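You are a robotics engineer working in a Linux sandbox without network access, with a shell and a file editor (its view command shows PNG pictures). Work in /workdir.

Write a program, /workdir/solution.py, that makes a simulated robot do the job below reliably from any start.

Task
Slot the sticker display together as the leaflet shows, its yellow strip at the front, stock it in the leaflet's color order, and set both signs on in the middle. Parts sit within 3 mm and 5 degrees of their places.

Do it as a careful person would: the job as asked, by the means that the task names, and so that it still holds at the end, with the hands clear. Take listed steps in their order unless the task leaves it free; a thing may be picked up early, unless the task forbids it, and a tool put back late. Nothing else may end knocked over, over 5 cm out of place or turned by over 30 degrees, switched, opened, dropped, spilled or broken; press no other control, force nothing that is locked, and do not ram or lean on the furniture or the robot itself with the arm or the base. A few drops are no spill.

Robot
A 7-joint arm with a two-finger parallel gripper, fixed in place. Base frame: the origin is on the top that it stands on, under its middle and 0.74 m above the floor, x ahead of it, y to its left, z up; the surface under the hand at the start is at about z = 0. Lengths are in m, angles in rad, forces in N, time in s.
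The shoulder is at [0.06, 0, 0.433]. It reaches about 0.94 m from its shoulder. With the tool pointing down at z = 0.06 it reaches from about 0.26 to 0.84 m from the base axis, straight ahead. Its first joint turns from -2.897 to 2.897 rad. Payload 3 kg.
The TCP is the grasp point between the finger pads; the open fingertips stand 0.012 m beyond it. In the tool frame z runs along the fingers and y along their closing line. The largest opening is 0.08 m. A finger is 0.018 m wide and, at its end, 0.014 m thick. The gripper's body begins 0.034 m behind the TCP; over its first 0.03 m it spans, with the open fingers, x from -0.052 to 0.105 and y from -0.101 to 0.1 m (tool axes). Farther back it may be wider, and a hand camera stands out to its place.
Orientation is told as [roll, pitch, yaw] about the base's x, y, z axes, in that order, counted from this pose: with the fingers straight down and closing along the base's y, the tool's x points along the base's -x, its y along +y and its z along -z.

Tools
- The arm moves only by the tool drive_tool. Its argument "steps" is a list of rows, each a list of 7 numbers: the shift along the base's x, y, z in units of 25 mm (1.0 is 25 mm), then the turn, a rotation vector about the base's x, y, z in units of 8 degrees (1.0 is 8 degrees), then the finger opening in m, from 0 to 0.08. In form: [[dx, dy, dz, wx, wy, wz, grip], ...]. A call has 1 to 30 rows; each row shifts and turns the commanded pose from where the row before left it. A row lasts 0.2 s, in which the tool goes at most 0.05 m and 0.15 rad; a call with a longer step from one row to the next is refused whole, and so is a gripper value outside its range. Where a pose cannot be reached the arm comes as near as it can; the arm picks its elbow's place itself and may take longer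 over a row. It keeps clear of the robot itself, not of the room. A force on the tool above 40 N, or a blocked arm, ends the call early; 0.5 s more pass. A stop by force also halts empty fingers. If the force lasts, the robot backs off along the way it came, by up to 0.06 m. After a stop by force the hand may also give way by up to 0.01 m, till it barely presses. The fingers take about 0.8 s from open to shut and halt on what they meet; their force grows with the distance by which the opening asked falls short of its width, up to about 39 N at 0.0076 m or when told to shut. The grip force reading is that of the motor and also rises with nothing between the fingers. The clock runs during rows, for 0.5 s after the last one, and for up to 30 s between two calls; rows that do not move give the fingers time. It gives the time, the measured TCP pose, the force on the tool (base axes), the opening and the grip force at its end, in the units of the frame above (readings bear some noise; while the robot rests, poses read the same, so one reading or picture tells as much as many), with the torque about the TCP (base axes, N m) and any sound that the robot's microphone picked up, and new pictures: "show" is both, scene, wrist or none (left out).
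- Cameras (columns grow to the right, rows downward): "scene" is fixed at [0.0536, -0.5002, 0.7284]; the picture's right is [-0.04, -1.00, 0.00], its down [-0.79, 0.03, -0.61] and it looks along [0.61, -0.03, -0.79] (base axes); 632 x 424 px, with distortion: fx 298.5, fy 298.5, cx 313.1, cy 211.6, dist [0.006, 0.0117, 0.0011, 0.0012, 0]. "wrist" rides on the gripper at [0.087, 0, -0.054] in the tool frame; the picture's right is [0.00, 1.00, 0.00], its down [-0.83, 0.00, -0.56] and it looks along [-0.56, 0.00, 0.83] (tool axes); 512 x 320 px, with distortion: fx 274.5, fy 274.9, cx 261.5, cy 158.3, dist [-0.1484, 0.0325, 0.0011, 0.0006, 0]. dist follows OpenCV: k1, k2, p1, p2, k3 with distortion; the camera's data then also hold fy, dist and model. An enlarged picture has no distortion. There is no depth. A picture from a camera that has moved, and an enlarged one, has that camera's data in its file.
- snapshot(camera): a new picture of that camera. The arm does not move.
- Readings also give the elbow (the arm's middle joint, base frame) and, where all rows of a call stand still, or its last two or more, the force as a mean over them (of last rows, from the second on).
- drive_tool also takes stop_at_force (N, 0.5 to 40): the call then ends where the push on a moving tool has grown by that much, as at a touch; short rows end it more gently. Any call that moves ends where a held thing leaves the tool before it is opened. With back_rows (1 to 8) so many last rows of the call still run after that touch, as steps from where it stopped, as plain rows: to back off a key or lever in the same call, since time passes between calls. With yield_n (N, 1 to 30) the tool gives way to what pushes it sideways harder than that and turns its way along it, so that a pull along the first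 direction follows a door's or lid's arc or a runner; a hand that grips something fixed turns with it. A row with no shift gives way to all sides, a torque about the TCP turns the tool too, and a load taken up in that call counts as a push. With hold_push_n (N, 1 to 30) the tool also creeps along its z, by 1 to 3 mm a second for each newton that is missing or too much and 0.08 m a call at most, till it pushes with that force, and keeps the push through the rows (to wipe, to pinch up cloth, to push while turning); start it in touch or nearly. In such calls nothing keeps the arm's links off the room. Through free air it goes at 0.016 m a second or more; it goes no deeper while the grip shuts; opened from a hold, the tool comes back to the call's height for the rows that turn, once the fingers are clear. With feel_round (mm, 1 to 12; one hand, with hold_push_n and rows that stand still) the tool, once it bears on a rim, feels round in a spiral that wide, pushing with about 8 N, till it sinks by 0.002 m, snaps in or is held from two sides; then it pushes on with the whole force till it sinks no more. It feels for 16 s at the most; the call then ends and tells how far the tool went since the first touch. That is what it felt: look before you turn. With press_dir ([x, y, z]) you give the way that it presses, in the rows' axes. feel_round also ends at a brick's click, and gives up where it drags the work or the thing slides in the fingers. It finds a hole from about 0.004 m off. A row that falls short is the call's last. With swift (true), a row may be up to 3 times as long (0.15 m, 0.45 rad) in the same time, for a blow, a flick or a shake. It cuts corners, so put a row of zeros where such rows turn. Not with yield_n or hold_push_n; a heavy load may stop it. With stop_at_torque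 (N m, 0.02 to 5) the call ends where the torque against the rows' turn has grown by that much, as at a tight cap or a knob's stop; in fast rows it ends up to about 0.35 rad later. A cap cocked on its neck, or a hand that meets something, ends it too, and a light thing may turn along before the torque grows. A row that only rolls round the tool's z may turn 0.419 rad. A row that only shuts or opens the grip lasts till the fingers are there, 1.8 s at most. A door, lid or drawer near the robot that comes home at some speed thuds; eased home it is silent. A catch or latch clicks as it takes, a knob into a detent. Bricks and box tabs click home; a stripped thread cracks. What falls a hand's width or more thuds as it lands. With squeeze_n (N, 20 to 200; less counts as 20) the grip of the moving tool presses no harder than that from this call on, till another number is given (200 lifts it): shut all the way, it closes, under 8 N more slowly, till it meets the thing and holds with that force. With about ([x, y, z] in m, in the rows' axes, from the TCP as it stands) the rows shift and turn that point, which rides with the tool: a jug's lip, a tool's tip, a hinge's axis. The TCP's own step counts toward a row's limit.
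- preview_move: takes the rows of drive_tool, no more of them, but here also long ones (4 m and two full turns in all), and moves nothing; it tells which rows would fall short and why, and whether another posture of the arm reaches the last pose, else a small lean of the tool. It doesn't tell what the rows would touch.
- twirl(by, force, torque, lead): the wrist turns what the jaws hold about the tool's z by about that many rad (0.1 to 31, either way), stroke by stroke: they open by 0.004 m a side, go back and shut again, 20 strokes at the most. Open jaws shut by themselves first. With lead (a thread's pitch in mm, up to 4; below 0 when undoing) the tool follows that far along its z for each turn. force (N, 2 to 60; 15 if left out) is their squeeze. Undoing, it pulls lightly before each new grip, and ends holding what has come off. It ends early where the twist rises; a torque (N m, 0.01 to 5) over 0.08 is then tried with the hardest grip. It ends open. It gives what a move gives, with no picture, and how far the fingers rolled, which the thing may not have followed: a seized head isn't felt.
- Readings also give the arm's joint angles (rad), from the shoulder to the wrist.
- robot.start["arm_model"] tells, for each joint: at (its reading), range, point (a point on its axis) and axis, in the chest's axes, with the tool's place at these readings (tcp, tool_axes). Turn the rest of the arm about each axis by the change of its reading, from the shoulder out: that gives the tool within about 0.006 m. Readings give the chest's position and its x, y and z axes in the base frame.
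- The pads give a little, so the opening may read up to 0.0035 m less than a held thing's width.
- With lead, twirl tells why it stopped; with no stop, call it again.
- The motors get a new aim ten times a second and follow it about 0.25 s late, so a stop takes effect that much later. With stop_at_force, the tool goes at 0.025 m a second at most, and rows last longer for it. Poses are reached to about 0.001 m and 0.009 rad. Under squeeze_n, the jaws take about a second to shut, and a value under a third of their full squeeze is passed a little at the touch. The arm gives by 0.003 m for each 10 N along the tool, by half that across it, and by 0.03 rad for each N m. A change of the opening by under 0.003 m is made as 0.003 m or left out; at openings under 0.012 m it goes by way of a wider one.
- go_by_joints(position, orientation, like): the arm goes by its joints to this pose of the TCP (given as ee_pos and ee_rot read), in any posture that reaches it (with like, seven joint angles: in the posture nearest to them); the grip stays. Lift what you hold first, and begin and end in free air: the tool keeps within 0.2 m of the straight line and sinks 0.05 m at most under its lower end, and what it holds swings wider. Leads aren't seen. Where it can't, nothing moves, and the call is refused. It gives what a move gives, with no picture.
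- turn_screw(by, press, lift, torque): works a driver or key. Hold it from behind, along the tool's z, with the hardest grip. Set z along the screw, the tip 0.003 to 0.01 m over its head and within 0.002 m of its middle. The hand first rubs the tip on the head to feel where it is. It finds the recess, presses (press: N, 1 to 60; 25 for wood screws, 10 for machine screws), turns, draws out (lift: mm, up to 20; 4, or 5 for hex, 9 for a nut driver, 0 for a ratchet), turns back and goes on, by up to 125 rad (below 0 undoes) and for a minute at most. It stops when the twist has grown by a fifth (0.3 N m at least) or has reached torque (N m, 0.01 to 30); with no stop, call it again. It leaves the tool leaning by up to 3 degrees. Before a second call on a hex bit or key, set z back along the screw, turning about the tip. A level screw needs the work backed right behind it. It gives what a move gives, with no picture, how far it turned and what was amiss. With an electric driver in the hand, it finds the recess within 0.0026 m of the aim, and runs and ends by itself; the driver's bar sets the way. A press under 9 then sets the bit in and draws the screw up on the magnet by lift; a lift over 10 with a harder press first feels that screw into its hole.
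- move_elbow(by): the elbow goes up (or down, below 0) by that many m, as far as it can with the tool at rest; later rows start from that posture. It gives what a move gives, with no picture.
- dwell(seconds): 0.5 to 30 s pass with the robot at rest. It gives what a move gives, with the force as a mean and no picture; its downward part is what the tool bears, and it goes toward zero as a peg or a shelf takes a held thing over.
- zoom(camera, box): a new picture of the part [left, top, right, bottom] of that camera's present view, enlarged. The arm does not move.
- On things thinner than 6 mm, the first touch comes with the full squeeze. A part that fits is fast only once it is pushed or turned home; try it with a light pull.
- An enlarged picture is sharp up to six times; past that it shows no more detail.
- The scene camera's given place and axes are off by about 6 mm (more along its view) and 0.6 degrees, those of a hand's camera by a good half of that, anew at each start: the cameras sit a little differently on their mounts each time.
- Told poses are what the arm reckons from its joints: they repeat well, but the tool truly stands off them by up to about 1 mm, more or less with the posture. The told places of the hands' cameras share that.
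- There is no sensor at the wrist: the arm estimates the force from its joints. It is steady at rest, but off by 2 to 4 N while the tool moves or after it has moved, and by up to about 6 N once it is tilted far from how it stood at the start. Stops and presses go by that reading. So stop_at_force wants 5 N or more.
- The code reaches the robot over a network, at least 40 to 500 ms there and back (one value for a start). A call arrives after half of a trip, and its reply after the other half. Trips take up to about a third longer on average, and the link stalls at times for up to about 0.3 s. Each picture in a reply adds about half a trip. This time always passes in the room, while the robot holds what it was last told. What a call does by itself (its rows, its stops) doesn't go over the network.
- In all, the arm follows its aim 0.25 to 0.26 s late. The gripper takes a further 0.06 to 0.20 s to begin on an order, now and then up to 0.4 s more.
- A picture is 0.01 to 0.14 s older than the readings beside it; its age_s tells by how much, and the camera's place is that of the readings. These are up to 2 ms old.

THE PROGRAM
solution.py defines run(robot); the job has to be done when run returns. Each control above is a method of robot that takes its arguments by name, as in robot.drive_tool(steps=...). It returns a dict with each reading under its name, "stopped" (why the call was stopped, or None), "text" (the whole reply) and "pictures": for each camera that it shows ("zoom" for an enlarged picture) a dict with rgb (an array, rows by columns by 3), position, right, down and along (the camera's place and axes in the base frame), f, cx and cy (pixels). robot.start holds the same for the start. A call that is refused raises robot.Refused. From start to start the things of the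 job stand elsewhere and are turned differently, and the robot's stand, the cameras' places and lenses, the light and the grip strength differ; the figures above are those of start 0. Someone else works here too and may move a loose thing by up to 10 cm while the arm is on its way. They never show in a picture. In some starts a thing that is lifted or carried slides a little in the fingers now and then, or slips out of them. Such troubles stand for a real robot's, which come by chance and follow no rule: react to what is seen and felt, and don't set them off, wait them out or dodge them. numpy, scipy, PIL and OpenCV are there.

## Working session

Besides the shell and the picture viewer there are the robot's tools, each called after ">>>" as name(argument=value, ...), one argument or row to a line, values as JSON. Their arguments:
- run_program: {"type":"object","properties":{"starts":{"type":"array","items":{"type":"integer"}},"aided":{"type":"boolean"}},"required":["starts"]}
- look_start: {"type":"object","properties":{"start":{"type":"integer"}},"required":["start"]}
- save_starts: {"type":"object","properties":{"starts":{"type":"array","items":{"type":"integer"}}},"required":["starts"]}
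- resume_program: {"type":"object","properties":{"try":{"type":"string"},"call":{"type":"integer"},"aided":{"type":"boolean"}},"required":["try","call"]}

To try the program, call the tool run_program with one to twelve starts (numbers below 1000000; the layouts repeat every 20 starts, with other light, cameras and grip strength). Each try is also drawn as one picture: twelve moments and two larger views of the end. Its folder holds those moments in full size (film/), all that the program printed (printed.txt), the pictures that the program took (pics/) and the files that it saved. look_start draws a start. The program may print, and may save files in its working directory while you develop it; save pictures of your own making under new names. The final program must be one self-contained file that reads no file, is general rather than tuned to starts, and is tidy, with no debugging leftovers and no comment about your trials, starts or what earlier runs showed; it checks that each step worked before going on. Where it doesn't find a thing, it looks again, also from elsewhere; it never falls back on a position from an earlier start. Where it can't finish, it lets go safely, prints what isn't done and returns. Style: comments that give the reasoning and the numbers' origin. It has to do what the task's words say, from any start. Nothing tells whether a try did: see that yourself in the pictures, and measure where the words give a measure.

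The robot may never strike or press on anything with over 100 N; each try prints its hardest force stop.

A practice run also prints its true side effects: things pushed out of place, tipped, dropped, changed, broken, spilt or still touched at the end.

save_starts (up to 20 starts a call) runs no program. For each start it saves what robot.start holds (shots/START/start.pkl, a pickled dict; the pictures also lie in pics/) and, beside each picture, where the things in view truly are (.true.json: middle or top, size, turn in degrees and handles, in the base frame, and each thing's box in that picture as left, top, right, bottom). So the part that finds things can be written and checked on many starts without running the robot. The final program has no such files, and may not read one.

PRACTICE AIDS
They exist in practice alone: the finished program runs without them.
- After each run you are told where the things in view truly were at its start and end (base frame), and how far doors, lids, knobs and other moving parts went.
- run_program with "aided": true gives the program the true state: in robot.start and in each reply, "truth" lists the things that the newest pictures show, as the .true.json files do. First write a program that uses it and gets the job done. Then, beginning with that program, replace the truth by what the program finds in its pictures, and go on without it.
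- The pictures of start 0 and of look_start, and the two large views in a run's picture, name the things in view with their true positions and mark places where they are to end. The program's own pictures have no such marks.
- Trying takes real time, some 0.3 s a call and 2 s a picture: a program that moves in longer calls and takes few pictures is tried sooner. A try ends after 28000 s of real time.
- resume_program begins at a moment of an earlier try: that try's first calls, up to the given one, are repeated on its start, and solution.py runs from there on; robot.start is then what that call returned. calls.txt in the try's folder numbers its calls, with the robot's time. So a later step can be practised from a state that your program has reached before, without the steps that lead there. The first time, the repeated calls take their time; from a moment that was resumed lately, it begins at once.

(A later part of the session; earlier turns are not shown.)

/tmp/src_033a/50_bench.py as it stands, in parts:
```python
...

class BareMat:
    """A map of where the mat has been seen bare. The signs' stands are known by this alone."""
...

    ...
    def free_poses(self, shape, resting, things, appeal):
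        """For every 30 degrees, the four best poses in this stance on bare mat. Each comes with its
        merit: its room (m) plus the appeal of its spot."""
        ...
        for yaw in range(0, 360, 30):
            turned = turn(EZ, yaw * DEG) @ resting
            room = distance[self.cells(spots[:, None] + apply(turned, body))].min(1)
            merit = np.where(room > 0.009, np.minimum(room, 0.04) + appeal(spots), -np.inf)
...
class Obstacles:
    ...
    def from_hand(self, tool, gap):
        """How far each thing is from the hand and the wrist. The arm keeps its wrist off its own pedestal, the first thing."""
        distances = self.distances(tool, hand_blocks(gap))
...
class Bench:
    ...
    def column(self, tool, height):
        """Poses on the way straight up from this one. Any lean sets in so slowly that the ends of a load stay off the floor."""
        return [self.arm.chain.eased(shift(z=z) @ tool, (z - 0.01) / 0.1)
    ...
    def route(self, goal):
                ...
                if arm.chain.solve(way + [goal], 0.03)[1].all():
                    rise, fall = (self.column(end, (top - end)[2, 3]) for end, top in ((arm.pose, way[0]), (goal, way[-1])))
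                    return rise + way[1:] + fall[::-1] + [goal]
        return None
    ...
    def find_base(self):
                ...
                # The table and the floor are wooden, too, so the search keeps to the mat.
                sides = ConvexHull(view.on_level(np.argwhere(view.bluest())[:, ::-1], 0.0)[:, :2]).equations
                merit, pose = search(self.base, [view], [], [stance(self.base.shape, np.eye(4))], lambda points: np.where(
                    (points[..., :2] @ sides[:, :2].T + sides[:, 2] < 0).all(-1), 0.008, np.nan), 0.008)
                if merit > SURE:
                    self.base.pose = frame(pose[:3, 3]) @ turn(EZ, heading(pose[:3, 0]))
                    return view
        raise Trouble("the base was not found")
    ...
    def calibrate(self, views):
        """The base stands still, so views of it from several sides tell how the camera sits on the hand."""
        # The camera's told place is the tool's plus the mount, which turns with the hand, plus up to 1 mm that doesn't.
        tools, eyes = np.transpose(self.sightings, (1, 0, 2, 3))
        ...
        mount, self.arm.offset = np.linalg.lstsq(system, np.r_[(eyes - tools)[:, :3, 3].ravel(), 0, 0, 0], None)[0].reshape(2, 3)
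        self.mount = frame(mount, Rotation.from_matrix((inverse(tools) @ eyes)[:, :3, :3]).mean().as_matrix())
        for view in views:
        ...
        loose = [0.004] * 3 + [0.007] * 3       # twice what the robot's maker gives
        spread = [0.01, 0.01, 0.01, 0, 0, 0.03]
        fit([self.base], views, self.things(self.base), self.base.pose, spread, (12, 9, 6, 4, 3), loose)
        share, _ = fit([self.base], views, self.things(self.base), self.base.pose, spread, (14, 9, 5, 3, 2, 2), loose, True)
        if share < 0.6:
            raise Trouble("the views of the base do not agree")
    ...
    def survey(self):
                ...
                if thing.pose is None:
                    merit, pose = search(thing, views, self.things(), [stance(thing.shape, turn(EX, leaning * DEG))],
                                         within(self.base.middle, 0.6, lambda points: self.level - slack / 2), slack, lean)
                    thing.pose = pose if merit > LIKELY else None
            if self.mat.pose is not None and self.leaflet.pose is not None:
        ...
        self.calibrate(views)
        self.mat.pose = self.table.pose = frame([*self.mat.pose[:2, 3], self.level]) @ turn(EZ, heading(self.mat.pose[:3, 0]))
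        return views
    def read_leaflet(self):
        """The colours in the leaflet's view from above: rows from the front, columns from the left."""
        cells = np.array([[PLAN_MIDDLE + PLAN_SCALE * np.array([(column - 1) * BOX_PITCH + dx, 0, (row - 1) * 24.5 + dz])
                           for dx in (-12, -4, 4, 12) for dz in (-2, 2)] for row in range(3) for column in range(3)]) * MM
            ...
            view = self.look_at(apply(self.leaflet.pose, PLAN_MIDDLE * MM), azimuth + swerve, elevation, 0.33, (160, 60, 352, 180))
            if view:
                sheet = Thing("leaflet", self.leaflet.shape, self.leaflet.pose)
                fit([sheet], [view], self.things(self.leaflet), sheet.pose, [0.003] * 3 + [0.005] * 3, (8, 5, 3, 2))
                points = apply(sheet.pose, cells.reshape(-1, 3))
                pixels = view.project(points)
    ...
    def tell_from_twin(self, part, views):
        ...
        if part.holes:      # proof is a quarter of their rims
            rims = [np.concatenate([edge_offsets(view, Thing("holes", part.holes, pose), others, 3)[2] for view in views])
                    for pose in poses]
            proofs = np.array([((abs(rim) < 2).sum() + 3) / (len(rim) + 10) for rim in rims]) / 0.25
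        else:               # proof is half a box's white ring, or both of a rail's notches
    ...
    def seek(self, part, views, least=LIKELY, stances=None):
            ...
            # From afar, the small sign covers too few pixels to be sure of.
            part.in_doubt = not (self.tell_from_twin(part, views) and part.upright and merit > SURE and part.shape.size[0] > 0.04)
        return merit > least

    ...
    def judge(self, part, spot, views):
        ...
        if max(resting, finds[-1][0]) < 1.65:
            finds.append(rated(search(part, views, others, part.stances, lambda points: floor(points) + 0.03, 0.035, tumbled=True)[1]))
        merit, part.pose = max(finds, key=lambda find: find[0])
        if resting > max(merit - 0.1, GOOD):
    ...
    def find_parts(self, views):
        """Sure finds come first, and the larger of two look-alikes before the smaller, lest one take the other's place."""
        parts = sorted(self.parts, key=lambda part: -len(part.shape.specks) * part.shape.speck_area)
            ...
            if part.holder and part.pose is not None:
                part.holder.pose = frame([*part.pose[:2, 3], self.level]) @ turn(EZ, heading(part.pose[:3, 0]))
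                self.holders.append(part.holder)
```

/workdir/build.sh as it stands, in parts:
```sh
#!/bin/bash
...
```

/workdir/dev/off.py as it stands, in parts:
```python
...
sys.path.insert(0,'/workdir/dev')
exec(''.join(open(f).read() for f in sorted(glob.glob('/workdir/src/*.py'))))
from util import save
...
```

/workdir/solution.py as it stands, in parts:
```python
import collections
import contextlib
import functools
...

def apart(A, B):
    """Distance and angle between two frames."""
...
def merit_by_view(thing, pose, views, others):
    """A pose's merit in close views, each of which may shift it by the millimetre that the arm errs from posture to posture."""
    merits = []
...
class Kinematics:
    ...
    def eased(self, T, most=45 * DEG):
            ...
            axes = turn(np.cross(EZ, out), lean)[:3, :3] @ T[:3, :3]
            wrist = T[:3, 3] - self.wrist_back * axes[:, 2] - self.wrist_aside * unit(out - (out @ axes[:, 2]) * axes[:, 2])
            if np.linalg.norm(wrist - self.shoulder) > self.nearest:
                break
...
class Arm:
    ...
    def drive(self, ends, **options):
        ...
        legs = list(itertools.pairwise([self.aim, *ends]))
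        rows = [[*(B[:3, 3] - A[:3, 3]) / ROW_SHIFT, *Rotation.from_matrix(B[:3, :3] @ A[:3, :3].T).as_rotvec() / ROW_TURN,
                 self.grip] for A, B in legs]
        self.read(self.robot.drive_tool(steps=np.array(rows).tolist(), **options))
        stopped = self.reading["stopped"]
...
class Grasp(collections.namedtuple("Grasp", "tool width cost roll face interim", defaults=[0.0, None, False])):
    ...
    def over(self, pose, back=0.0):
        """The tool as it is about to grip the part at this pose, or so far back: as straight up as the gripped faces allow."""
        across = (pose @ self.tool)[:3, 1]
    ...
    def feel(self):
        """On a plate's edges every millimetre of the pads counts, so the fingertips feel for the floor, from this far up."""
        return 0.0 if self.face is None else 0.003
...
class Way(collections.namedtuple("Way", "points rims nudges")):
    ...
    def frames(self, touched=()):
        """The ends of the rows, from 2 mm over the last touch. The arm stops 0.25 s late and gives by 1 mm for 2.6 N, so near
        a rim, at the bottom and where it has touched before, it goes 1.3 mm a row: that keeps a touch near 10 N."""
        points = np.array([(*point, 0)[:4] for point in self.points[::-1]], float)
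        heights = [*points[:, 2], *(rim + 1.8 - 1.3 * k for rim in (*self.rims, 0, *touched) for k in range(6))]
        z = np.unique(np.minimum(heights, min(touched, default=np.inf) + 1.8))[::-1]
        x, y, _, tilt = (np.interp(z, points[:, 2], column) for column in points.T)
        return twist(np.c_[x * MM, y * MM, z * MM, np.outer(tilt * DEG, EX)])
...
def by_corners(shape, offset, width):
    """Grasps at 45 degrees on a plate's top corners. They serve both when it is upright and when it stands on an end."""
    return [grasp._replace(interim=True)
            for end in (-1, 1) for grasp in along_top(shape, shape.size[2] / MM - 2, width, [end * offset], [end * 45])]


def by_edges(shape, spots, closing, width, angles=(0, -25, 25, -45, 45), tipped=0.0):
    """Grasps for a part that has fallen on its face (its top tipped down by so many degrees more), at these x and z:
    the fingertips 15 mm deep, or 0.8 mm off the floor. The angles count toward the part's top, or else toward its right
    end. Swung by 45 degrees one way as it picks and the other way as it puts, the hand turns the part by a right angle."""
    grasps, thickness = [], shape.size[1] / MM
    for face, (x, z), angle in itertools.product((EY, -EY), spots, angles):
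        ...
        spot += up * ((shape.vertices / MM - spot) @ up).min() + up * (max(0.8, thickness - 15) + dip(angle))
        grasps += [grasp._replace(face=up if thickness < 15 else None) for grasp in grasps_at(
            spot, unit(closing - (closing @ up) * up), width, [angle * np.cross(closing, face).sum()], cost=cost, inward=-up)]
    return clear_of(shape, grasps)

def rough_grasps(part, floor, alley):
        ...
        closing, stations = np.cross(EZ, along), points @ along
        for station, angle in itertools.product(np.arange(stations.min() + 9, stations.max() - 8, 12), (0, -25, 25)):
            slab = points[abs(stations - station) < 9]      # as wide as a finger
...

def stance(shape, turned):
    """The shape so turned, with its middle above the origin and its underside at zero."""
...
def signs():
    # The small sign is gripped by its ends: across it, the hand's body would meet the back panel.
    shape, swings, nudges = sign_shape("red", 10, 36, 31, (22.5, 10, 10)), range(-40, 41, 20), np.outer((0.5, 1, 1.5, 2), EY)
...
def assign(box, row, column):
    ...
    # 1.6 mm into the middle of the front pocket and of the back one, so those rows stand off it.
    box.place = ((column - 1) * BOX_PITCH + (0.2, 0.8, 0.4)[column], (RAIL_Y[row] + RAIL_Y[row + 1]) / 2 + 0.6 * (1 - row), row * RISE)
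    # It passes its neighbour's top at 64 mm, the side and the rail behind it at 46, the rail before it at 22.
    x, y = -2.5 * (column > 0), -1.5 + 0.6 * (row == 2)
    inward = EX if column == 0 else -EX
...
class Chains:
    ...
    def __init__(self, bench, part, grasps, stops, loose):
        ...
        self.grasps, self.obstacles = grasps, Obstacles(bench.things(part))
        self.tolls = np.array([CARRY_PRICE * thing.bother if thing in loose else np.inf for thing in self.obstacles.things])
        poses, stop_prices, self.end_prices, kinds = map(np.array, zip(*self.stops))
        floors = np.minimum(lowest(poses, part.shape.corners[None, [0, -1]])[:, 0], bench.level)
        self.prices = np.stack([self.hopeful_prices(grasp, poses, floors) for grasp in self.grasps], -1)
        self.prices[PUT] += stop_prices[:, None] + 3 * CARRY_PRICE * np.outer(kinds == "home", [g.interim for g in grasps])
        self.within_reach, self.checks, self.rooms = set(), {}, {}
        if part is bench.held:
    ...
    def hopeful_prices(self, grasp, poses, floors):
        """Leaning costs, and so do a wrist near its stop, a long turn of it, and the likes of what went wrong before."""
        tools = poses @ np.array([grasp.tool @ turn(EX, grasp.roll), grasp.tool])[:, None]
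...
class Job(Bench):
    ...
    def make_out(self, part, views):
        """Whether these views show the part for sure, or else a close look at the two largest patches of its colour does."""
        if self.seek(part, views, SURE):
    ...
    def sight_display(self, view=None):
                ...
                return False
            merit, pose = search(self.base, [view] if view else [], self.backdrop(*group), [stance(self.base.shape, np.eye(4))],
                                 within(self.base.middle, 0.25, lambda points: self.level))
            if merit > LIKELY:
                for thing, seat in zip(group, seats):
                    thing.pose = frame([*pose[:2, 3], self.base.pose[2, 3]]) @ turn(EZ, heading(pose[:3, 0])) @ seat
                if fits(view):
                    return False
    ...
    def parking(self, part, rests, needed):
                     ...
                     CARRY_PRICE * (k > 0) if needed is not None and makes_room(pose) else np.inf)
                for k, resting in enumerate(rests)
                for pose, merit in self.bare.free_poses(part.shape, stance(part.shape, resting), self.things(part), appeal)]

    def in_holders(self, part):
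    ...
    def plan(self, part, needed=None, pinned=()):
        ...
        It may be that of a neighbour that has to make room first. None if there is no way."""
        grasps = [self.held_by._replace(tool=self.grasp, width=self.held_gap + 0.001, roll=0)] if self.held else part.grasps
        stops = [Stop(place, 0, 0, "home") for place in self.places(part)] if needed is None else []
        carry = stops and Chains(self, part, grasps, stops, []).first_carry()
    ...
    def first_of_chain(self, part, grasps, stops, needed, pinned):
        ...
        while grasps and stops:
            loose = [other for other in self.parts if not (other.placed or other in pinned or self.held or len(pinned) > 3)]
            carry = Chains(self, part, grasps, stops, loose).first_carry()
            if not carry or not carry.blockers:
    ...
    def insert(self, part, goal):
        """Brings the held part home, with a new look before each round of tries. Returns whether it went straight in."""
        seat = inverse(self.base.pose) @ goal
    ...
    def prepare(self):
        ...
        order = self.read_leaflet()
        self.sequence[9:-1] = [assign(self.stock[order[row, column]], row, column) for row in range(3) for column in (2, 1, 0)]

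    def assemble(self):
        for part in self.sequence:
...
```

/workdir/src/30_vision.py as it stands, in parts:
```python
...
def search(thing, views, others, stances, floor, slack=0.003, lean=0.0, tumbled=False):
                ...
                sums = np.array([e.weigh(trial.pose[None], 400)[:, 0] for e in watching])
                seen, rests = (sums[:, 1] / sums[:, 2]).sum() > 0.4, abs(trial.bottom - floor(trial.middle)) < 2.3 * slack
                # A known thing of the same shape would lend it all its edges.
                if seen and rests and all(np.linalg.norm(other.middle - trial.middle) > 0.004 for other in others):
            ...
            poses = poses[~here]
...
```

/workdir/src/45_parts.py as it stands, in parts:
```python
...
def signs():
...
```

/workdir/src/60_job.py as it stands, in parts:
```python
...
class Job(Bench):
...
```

```bash
cd /workdir; cat > /tmp/e6.py <<'EOF'
exec(open('/workdir/dev/ed.py').read())
sub(G,'import collections\n','''"""Slots the sticker display together, stocks it in the leaflet's colour order and sets both signs on.

The hand camera surveys the mat and reads the leaflet. Each part is then carried to its place in the leaflet's
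order, with a look before the grip, a look at it in the fingers, a way in by touch and a look at the result.
What is in the hand's way, has fallen or has been moved is found and carried by the same means.
"""

import collections
''')
sub(G,'''def apart(A, B):''','''def levelled(T, z):
    """The frame set upright at this height; its place on the table and its heading stay."""
    return frame([*T[:2, 3], z]) @ turn(EZ, heading(T[:3, 0]))


def apart(A, B):''')
sub(V,'''    """A pose's merit in close views, each of which may shift it by the millimetre that the arm errs from posture to posture."""''',
'''    """A pose's merit in close views. Each may shift it by the millimetre that the arm errs from pose to pose."""''')
sub(V,'''                seen, rests = (sums[:, 1] / sums[:, 2]).sum() > 0.4, abs(trial.bottom - floor(trial.middle)) < 2.3 * slack
                # A known thing of the same shape would lend it all its edges.
                if seen and rests and all(np.linalg.norm(other.middle - trial.middle) > 0.004 for other in others):
''','''                # It must be seen, rest on the floor, and not borrow the edges of a known thing of its shape.
                if ((sums[:, 1] / sums[:, 2]).sum() > 0.4 and abs(trial.bottom - floor(trial.middle)) < 2.3 * slack
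                        and all(np.linalg.norm(other.middle - trial.middle) > 0.004 for other in others)):
''')
sub(A,'''            wrist = T[:3, 3] - self.wrist_back * axes[:, 2] - self.wrist_aside * unit(out - (out @ axes[:, 2]) * axes[:, 2])
''','''            along = axes[:, 2]
            wrist = T[:3, 3] - self.wrist_back * along - self.wrist_aside * unit(out - (out @ along) * along)
''')
sub(A,'''        rows = [[*(B[:3, 3] - A[:3, 3]) / ROW_SHIFT, *Rotation.from_matrix(B[:3, :3] @ A[:3, :3].T).as_rotvec() / ROW_TURN,
                 self.grip] for A, B in legs]
''','''        rows = [[*(B - A)[:3, 3] / ROW_SHIFT, *untwist(B @ inverse(A))[3:] / ROW_TURN, self.grip] for A, B in legs]
''')
sub(P,'''        """The tool as it is about to grip the part at this pose, or so far back: as straight up as the gripped faces allow."""''',
'''        """The tool about to grip the part at this pose, or so far back: as straight up as the gripped faces allow."""''')
sub(P,'''        """On a plate's edges every millimetre of the pads counts, so the fingertips feel for the floor, from this far up."""''',
'''        """On a plate's edges every millimetre counts, so the fingertips feel for the floor from this far up."""''')
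cut(P,'''        """The ends of the rows, from 2 mm''','''        points = np.array([(*point''','''        """The ends of the rows, from 2 mm over the last touch.

        The arm stops 0.25 s late and gives by 1 mm for 2.6 N. So near a rim, at the bottom and where it has
        touched before, it goes 1.3 mm a row: that keeps a touch near 10 N.
        """
''')
sub(P,'''    """Grasps at 45 degrees on a plate's top corners. They serve both when it is upright and when it stands on an end."""
    return [grasp._replace(interim=True)
            for end in (-1, 1) for grasp in along_top(shape, shape.size[2] / MM - 2, width, [end * offset], [end * 45])]
''','''    """Grasps at 45 degrees on a plate's top corners. They serve when it is upright and when it stands on an end."""
    return [grasp._replace(interim=True) for end in (-1, 1)
            for grasp in along_top(shape, shape.size[2] / MM - 2, width, [end * offset], [end * 45])]
''')
cut(P,'''    """Grasps for a part that has fallen on its face (its''','''    grasps, thickness''','''    """Grasps at these x and z, for a part that has fallen on its face (its top tipped down by so many degrees more).

    The fingertips go 15 mm deep, or to 0.8 mm off the floor. The angles count toward the part's top, or else toward
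    its right end. Swung by 45 degrees one way as it picks and the other way as it puts, the hand stands the part up.
    """
''')
sub(P,'''        grasps += [grasp._replace(face=up if thickness < 15 else None) for grasp in grasps_at(
            spot, unit(closing - (closing @ up) * up), width, [angle * np.cross(closing, face).sum()], cost=cost, inward=-up)]
''','''        across, swing = unit(closing - (closing @ up) * up), angle * np.cross(closing, face).sum()
        grasps += [grasp._replace(face=up if thickness < 15 else None)
                   for grasp in grasps_at(spot, across, width, [swing], cost=cost, inward=-up)]
''')
cut(P,'''        for station, angle in itertools.product(np.arange(stations.min()''','''def stance(''','''        for station in np.arange(stations.min() + 9, stations.max() - 8, 12):
            slab = points[abs(stations - station) < 9]      # as wide as a finger
            top = slab[:, 2].max()
            slab = slab[slab[:, 2] > top - 25]
            sides = slab[np.argsort(slab @ closing)[[0, -1]]]
            tips = min(sides[:, 2].min() - 4, top - 15)
            spot = station * along + (sides @ closing).mean() * closing + max(tips, floor / MM + 0.8) * EZ
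            halves = np.array_split(slab[np.argsort(slab @ along)] @ closing, 2)
            cost = abs(station - stations.mean()) / 50 + abs(np.ptp(halves[0]) - np.ptp(halves[1])) / 9
            face = part.pose[2, :3] if tips < floor / MM else None
            grasps += [grasp._replace(tool=inverse(part.pose) @ grasp.tool, face=face) for angle in (0, -25, 25)
                       for grasp in grasps_at(spot + dip(angle) * EZ, closing, np.ptp(sides @ closing), [angle], 0, cost)]
    return clear_of(part.shape, [grasp for grasp in grasps if grasp.gap < OPEN])


''')
sub(P,'''                       for grasp in grasps_at(spot + dip(angle) * EZ, closing, np.ptp(sides @ closing), [angle], 0, cost)]''',
'''                       for grasp in grasps_at(spot + dip(angle) * EZ, closing, width, [angle], cost=cost)]''')
sub(P,'''            face = part.pose[2, :3] if tips''','''            width, face = np.ptp(sides @ closing), part.pose[2, :3] if tips''')
cut(P,'''    # The small sign is gripped by its ends''','''    grasps += by_edges(shape, [(0, 22)]''','''    # The small sign is set on by its ends: across its faces, the hand's body would meet the back panel.
    # A higher grip clears more things, but leaves less of the pads on the sign.
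    shape, nudges = sign_shape("red", 10, 36, 31, (22.5, 10, 10)), np.outer((0.5, 1, 1.5, 2), EY)
    grips = (31, EX, 36, 0), (35, EX, 36, 0.4), (30, EY, 3, 0.3), (35, EY, 3, 0.9)
    grasps = [grasp for height, closing, width, cost in grips
              for grasp in grasps_at(height * EZ, closing, width, range(-40, 41, 20), cost=cost)]
''')
sub(P,'''    box.place = ((column - 1) * BOX_PITCH + (0.2, 0.8, 0.4)[column], (RAIL_Y[row] + RAIL_Y[row + 1]) / 2 + 0.6 * (1 - row), row * RISE)
''','''    box.place = ((column - 1) * BOX_PITCH + (0.2, 0.8, 0.4)[column],
                 (RAIL_Y[row] + RAIL_Y[row + 1]) / 2 + 0.6 * (1 - row), row * RISE)
''')
sub(B,'''        """How far each thing is from the hand and the wrist. The arm keeps its wrist off its own pedestal, the first thing."""''',
'''        """How far each thing is from the hand and the wrist. The arm itself keeps its wrist off the first thing,
        which is its pedestal."""''')
sub(B,'''        """Poses on the way straight up from this one. Any lean sets in so slowly that the ends of a load stay off the floor."""''',
'''        """Poses on the way straight up. Any lean sets in so slowly that the ends of a load stay off the floor."""''')
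sub(B,'''                    rise, fall = (self.column(end, (top - end)[2, 3]) for end, top in ((arm.pose, way[0]), (goal, way[-1])))
''','''                    rise = self.column(arm.pose, (way[0] - arm.pose)[2, 3])
                    fall = self.column(goal, (way[-1] - goal)[2, 3])
''')
sub(B,'''                merit, pose = search(self.base, [view], [], [stance(self.base.shape, np.eye(4))], lambda points: np.where(
                    (points[..., :2] @ sides[:, :2].T + sides[:, 2] < 0).all(-1), 0.008, np.nan), 0.008)
                if merit > SURE:
                    self.base.pose = frame(pose[:3, 3]) @ turn(EZ, heading(pose[:3, 0]))
''','''                merit, pose = search(self.base, [view], [], [stance(self.base.shape, UPRIGHT)], floor, 0.008)
                if merit > SURE:
                    self.base.pose = levelled(pose, pose[2, 3])
''')
sub(B,'''                sides = ConvexHull(view.on_level(np.argwhere(view.bluest())[:, ::-1], 0.0)[:, :2]).equations
''','''                floor = among(view.on_level(np.argwhere(view.bluest())[:, ::-1], 0.0), 0.008)
''')
sub(B,'''class BareMat:''','''def among(spots, height):
    """A floor of this height, as far as these spots reach."""
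    sides = ConvexHull(spots[:, :2]).equations
    return lambda points: np.where((points[..., :2] @ sides[:, :2].T + sides[:, 2] < 0).all(-1), height, np.nan)


class BareMat:''')
cut(B,'''        # The camera's told place is the tool's''','''        self.mount = frame(mount''','''        # The camera's told place is the tool's, plus the mount, which turns with the hand,
        # plus up to 1 mm that doesn't. The last three equations keep that part small.
        tools, eyes = np.transpose(self.sightings, (1, 0, 2, 3))
        system = np.c_[np.concatenate(tools[:, :3, :3]), np.tile(np.eye(3), (len(tools), 1))]
        system, sums = np.r_[system, 0.3 * np.eye(6)[3:]], np.r_[(eyes - tools)[:, :3, 3].ravel(), 0, 0, 0]
        mount, self.arm.offset = np.linalg.lstsq(system, sums, None)[0].reshape(2, 3)
''')
sub(B,'''        spread = [0.01, 0.01, 0.01, 0, 0, 0.03]
        fit([self.base], views, self.things(self.base), self.base.pose, spread, (12, 9, 6, 4, 3), loose)
        share, _ = fit([self.base], views, self.things(self.base), self.base.pose, spread, (14, 9, 5, 3, 2, 2), loose, True)
''','''        others, spread = self.things(self.base), [0.01, 0.01, 0.01, 0, 0, 0.03]
        fit([self.base], views, others, self.base.pose, spread, (12, 9, 6, 4, 3), loose)
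        share, _ = fit([self.base], views, others, self.base.pose, spread, (14, 9, 5, 3, 2, 2), loose, fingers=True)
''')
sub(B,'''                    merit, pose = search(thing, views, self.things(), [stance(thing.shape, turn(EX, leaning * DEG))],
                                         within(self.base.middle, 0.6, lambda points: self.level - slack / 2), slack, lean)
''','''                    floor = within(self.base.middle, 0.6, lambda points: self.level - slack / 2)
                    resting = stance(thing.shape, turn(EX, leaning * DEG))
                    merit, pose = search(thing, views, self.things(), [resting], floor, slack, lean)
''')
sub(B,'''frame([*self.mat.pose[:2, 3], self.level]) @ turn(EZ, heading(self.mat.pose[:3, 0]))''','''levelled(self.mat.pose, self.level)''')
sub(B,'''frame([*part.pose[:2, 3], self.level]) @ turn(EZ, heading(part.pose[:3, 0]))''','''levelled(part.pose, self.level)''')
cut(B,'''        cells = np.array([[PLAN_MIDDLE''','''            if view:
                sheet''','''        # Eight spots in each of the nine boxes' tops, as the leaflet draws them.
        spots = itertools.product(np.diff(RAIL_Y) / 2 + RAIL_Y[:3], (-1, 0, 1), (-12, -4, 4, 12), (-2, 2))
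        cells = PLAN_MIDDLE + PLAN_SCALE * np.array([(n * BOX_PITCH + dx, 0, y + dy) for y, n, dx, dy in spots])
        middle, azimuth = apply(self.leaflet.pose, PLAN_MIDDLE * MM), heading(self.leaflet.pose[:3, 1]) / DEG
        votes = np.zeros((9, 9))
        for swerve, elevation in ((0, 65), (-40, 75), (40, 56), (0, 85)):
            view = self.look_at(middle, azimuth + swerve, elevation, 0.33, (160, 60, 352, 180))
''')
sub(B,'points = apply(sheet.pose, cells.reshape(-1, 3))','points = apply(sheet.pose, cells * MM)')
sub(B,'''            rims = [np.concatenate([edge_offsets(view, Thing("holes", part.holes, pose), others, 3)[2] for view in views])
                    for pose in poses]
''','''            trials = [Thing("holes", part.holes, pose) for pose in poses]
            rims = [np.concatenate([edge_offsets(view, holes, others, 3)[2] for view in views]) for holes in trials]
''')
sub(B,'''            part.in_doubt = not (self.tell_from_twin(part, views) and part.upright and merit > SURE and part.shape.size[0] > 0.04)
''','''            sure = merit > SURE and part.shape.size[0] > 0.04
            part.in_doubt = not (self.tell_from_twin(part, views) and part.upright and sure)
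''')
sub(B,'''            finds.append(rated(search(part, views, others, part.stances, lambda points: floor(points) + 0.03, 0.035, tumbled=True)[1]))
''','''            propped = search(part, views, others, part.stances, lambda at: floor(at) + 0.03, 0.035, tumbled=True)
            finds.append(rated(propped[1]))
''')
sub(B,'''        """Sure finds come first, and the larger of two look-alikes before the smaller, lest one take the other's place."""''',
'''        """Sure finds come first, and large parts before small ones, lest one take the place of a look-alike."""''')
sub(N,'''        self.tolls = np.array([CARRY_PRICE * thing.bother if thing in loose else np.inf for thing in self.obstacles.things])
''','''        self.tolls = CARRY_PRICE * np.array([t.bother if t in loose else np.inf for t in self.obstacles.things])
''')
sub(N,'''        self.prices[PUT] += stop_prices[:, None] + 3 * CARRY_PRICE * np.outer(kinds == "home", [g.interim for g in grasps])
''','''        swivels = np.outer(kinds == "home", [grasp.interim for grasp in grasps])
        self.prices[PUT] += stop_prices[:, None] + 3 * CARRY_PRICE * swivels
''')
sub(N,'''        """Leaning costs, and so do a wrist near its stop, a long turn of it, and the likes of what went wrong before."""''',
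'''        """Leaning costs. So do a wrist near its stop, a long turn of it, and the likes of what has gone wrong."""''')
sub(J,'''        """Whether these views show the part for sure, or else a close look at the two largest patches of its colour does."""''',
'''        """Whether these views show the part for sure, or a close look at the two largest patches of its colour."""''')
sub(J,'''            merit, pose = search(self.base, [view] if view else [], self.backdrop(*group), [stance(self.base.shape, np.eye(4))],
                                 within(self.base.middle, 0.25, lambda points: self.level))
''','''            floor, resting = within(self.base.middle, 0.25, lambda points: self.level), stance(self.base.shape, UPRIGHT)
            merit, pose = search(self.base, [view] if view else [], self.backdrop(*group), [resting], floor)
''')
sub(J,'''                for thing, seat in zip(group, seats):
                    thing.pose = frame([*pose[:2, 3], self.base.pose[2, 3]]) @ turn(EZ, heading(pose[:3, 0])) @ seat
''','''                for thing, seat in zip(group, seats):
                    thing.pose = levelled(pose, self.base.pose[2, 3]) @ seat
''')
sub(J,'''                for k, resting in enumerate(rests)
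                for pose, merit in self.bare.free_poses(part.shape, stance(part.shape, resting), self.things(part), appeal)]
''','''                for k, resting in enumerate(rests)
                for pose, merit in self.bare.free_poses(part.shape, resting, self.things(part), appeal)]
''')
sub(B,'''            turned = turn(EZ, yaw * DEG) @ resting
''','''            turned = turn(EZ, yaw * DEG) @ stance(shape, resting)
''')
sub(B,'''the four best poses in this stance on bare mat''','''the four best poses of the shape, so turned, on bare mat''')
sub(J,'''        grasps = [self.held_by._replace(tool=self.grasp, width=self.held_gap + 0.001, roll=0)] if self.held else part.grasps
''','''        grasps = part.grasps
        if self.held:
            grasps = [self.held_by._replace(tool=self.grasp, width=self.held_gap + 0.001, roll=0)]
''')
sub(J,'''        """A sign that would be shut in is fetched out after the steps, as soon as no part of the frame is in the way."""''',
'''        """A sign that would be shut in is fetched out after the steps, once no part of the frame is in the way."""''')
sub(J,'''            loose = [other for other in self.parts if not (other.placed or other in pinned or self.held or len(pinned) > 3)]
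''','''            loose = [] if self.held or len(pinned) > 3 else [p for p in self.parts if not (p.placed or p in pinned)]
''')
sub(J,'''        """Brings the held part home, with a new look before each round of tries. Returns whether it went straight in."""''',
'''        """Brings the held part home, with a look before each round of tries. Returns whether it went straight in."""''')
sub(J,'''        self.sequence[9:-1] = [assign(self.stock[order[row, column]], row, column) for row in range(3) for column in (2, 1, 0)]
''','''        self.sequence[9:-1] = [assign(self.stock[order[row, column]], row, column)
                               for row in range(3) for column in (2, 1, 0)]
''')
import glob
for f in glob.glob('/workdir/src/*.py'):
    s=open(f).read().strip('\n')+'\n'; open(f,'w').write(s if f==J else s+'\n\n')
EOF
python3 /tmp/e6.py; awk 'length>120 {print FILENAME":"FNR": "$0}' src/*.py | sed 's#src/##'; grep -n -A2 "def free_poses" src/50_bench.py; ./build.sh final; cat > /tmp/unused.py <<'EOF'
import ast,re,collections
s=open('/workdir/solution.py').read(); t=ast.parse(s); c=collections.Counter(re.findall(r'[A-Za-z_]\w*',re.sub(r'#.*','',s)))
names=set()
for n in ast.walk(t):
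    if isinstance(n,(ast.FunctionDef,ast.ClassDef)): names.add(n.name); names|={a.arg for a in getattr(getattr(n,'args',None),'args',[])}
    if isinstance(n,ast.Name) and isinstance(n.ctx,ast.Store): names.add(n.id)
    if isinstance(n,ast.Attribute) and isinstance(n.ctx,ast.Store): names.add(n.attr)
    if isinstance(n,ast.alias): names.add(n.asname or n.name)
print([n for n in names if c[n]<2])
for f in ast.walk(t):
    if isinstance(f,ast.FunctionDef):
        st={n.id for n in ast.walk(f) if isinstance(n,ast.Name) and isinstance(n.ctx,ast.Store)}|{a.arg for a in f.args.args}; ld={n.id for n in ast.walk(f) if isinstance(n,ast.Name) and isinstance(n.ctx,ast.Load)}
        if st-ld-{'_','self'}: print(f.name,st-ld-{'_','self'})
EOF
python3 /tmp/unused.py
```

```text
49:    def free_poses(self, shape, resting, things, appeal):
50-        """For every 30 degrees, the four best poses of the shape, so turned, on bare mat. Each comes with its
51-        merit: its room (m) plus the appeal of its spot."""
2433 solution.py
['run']
```

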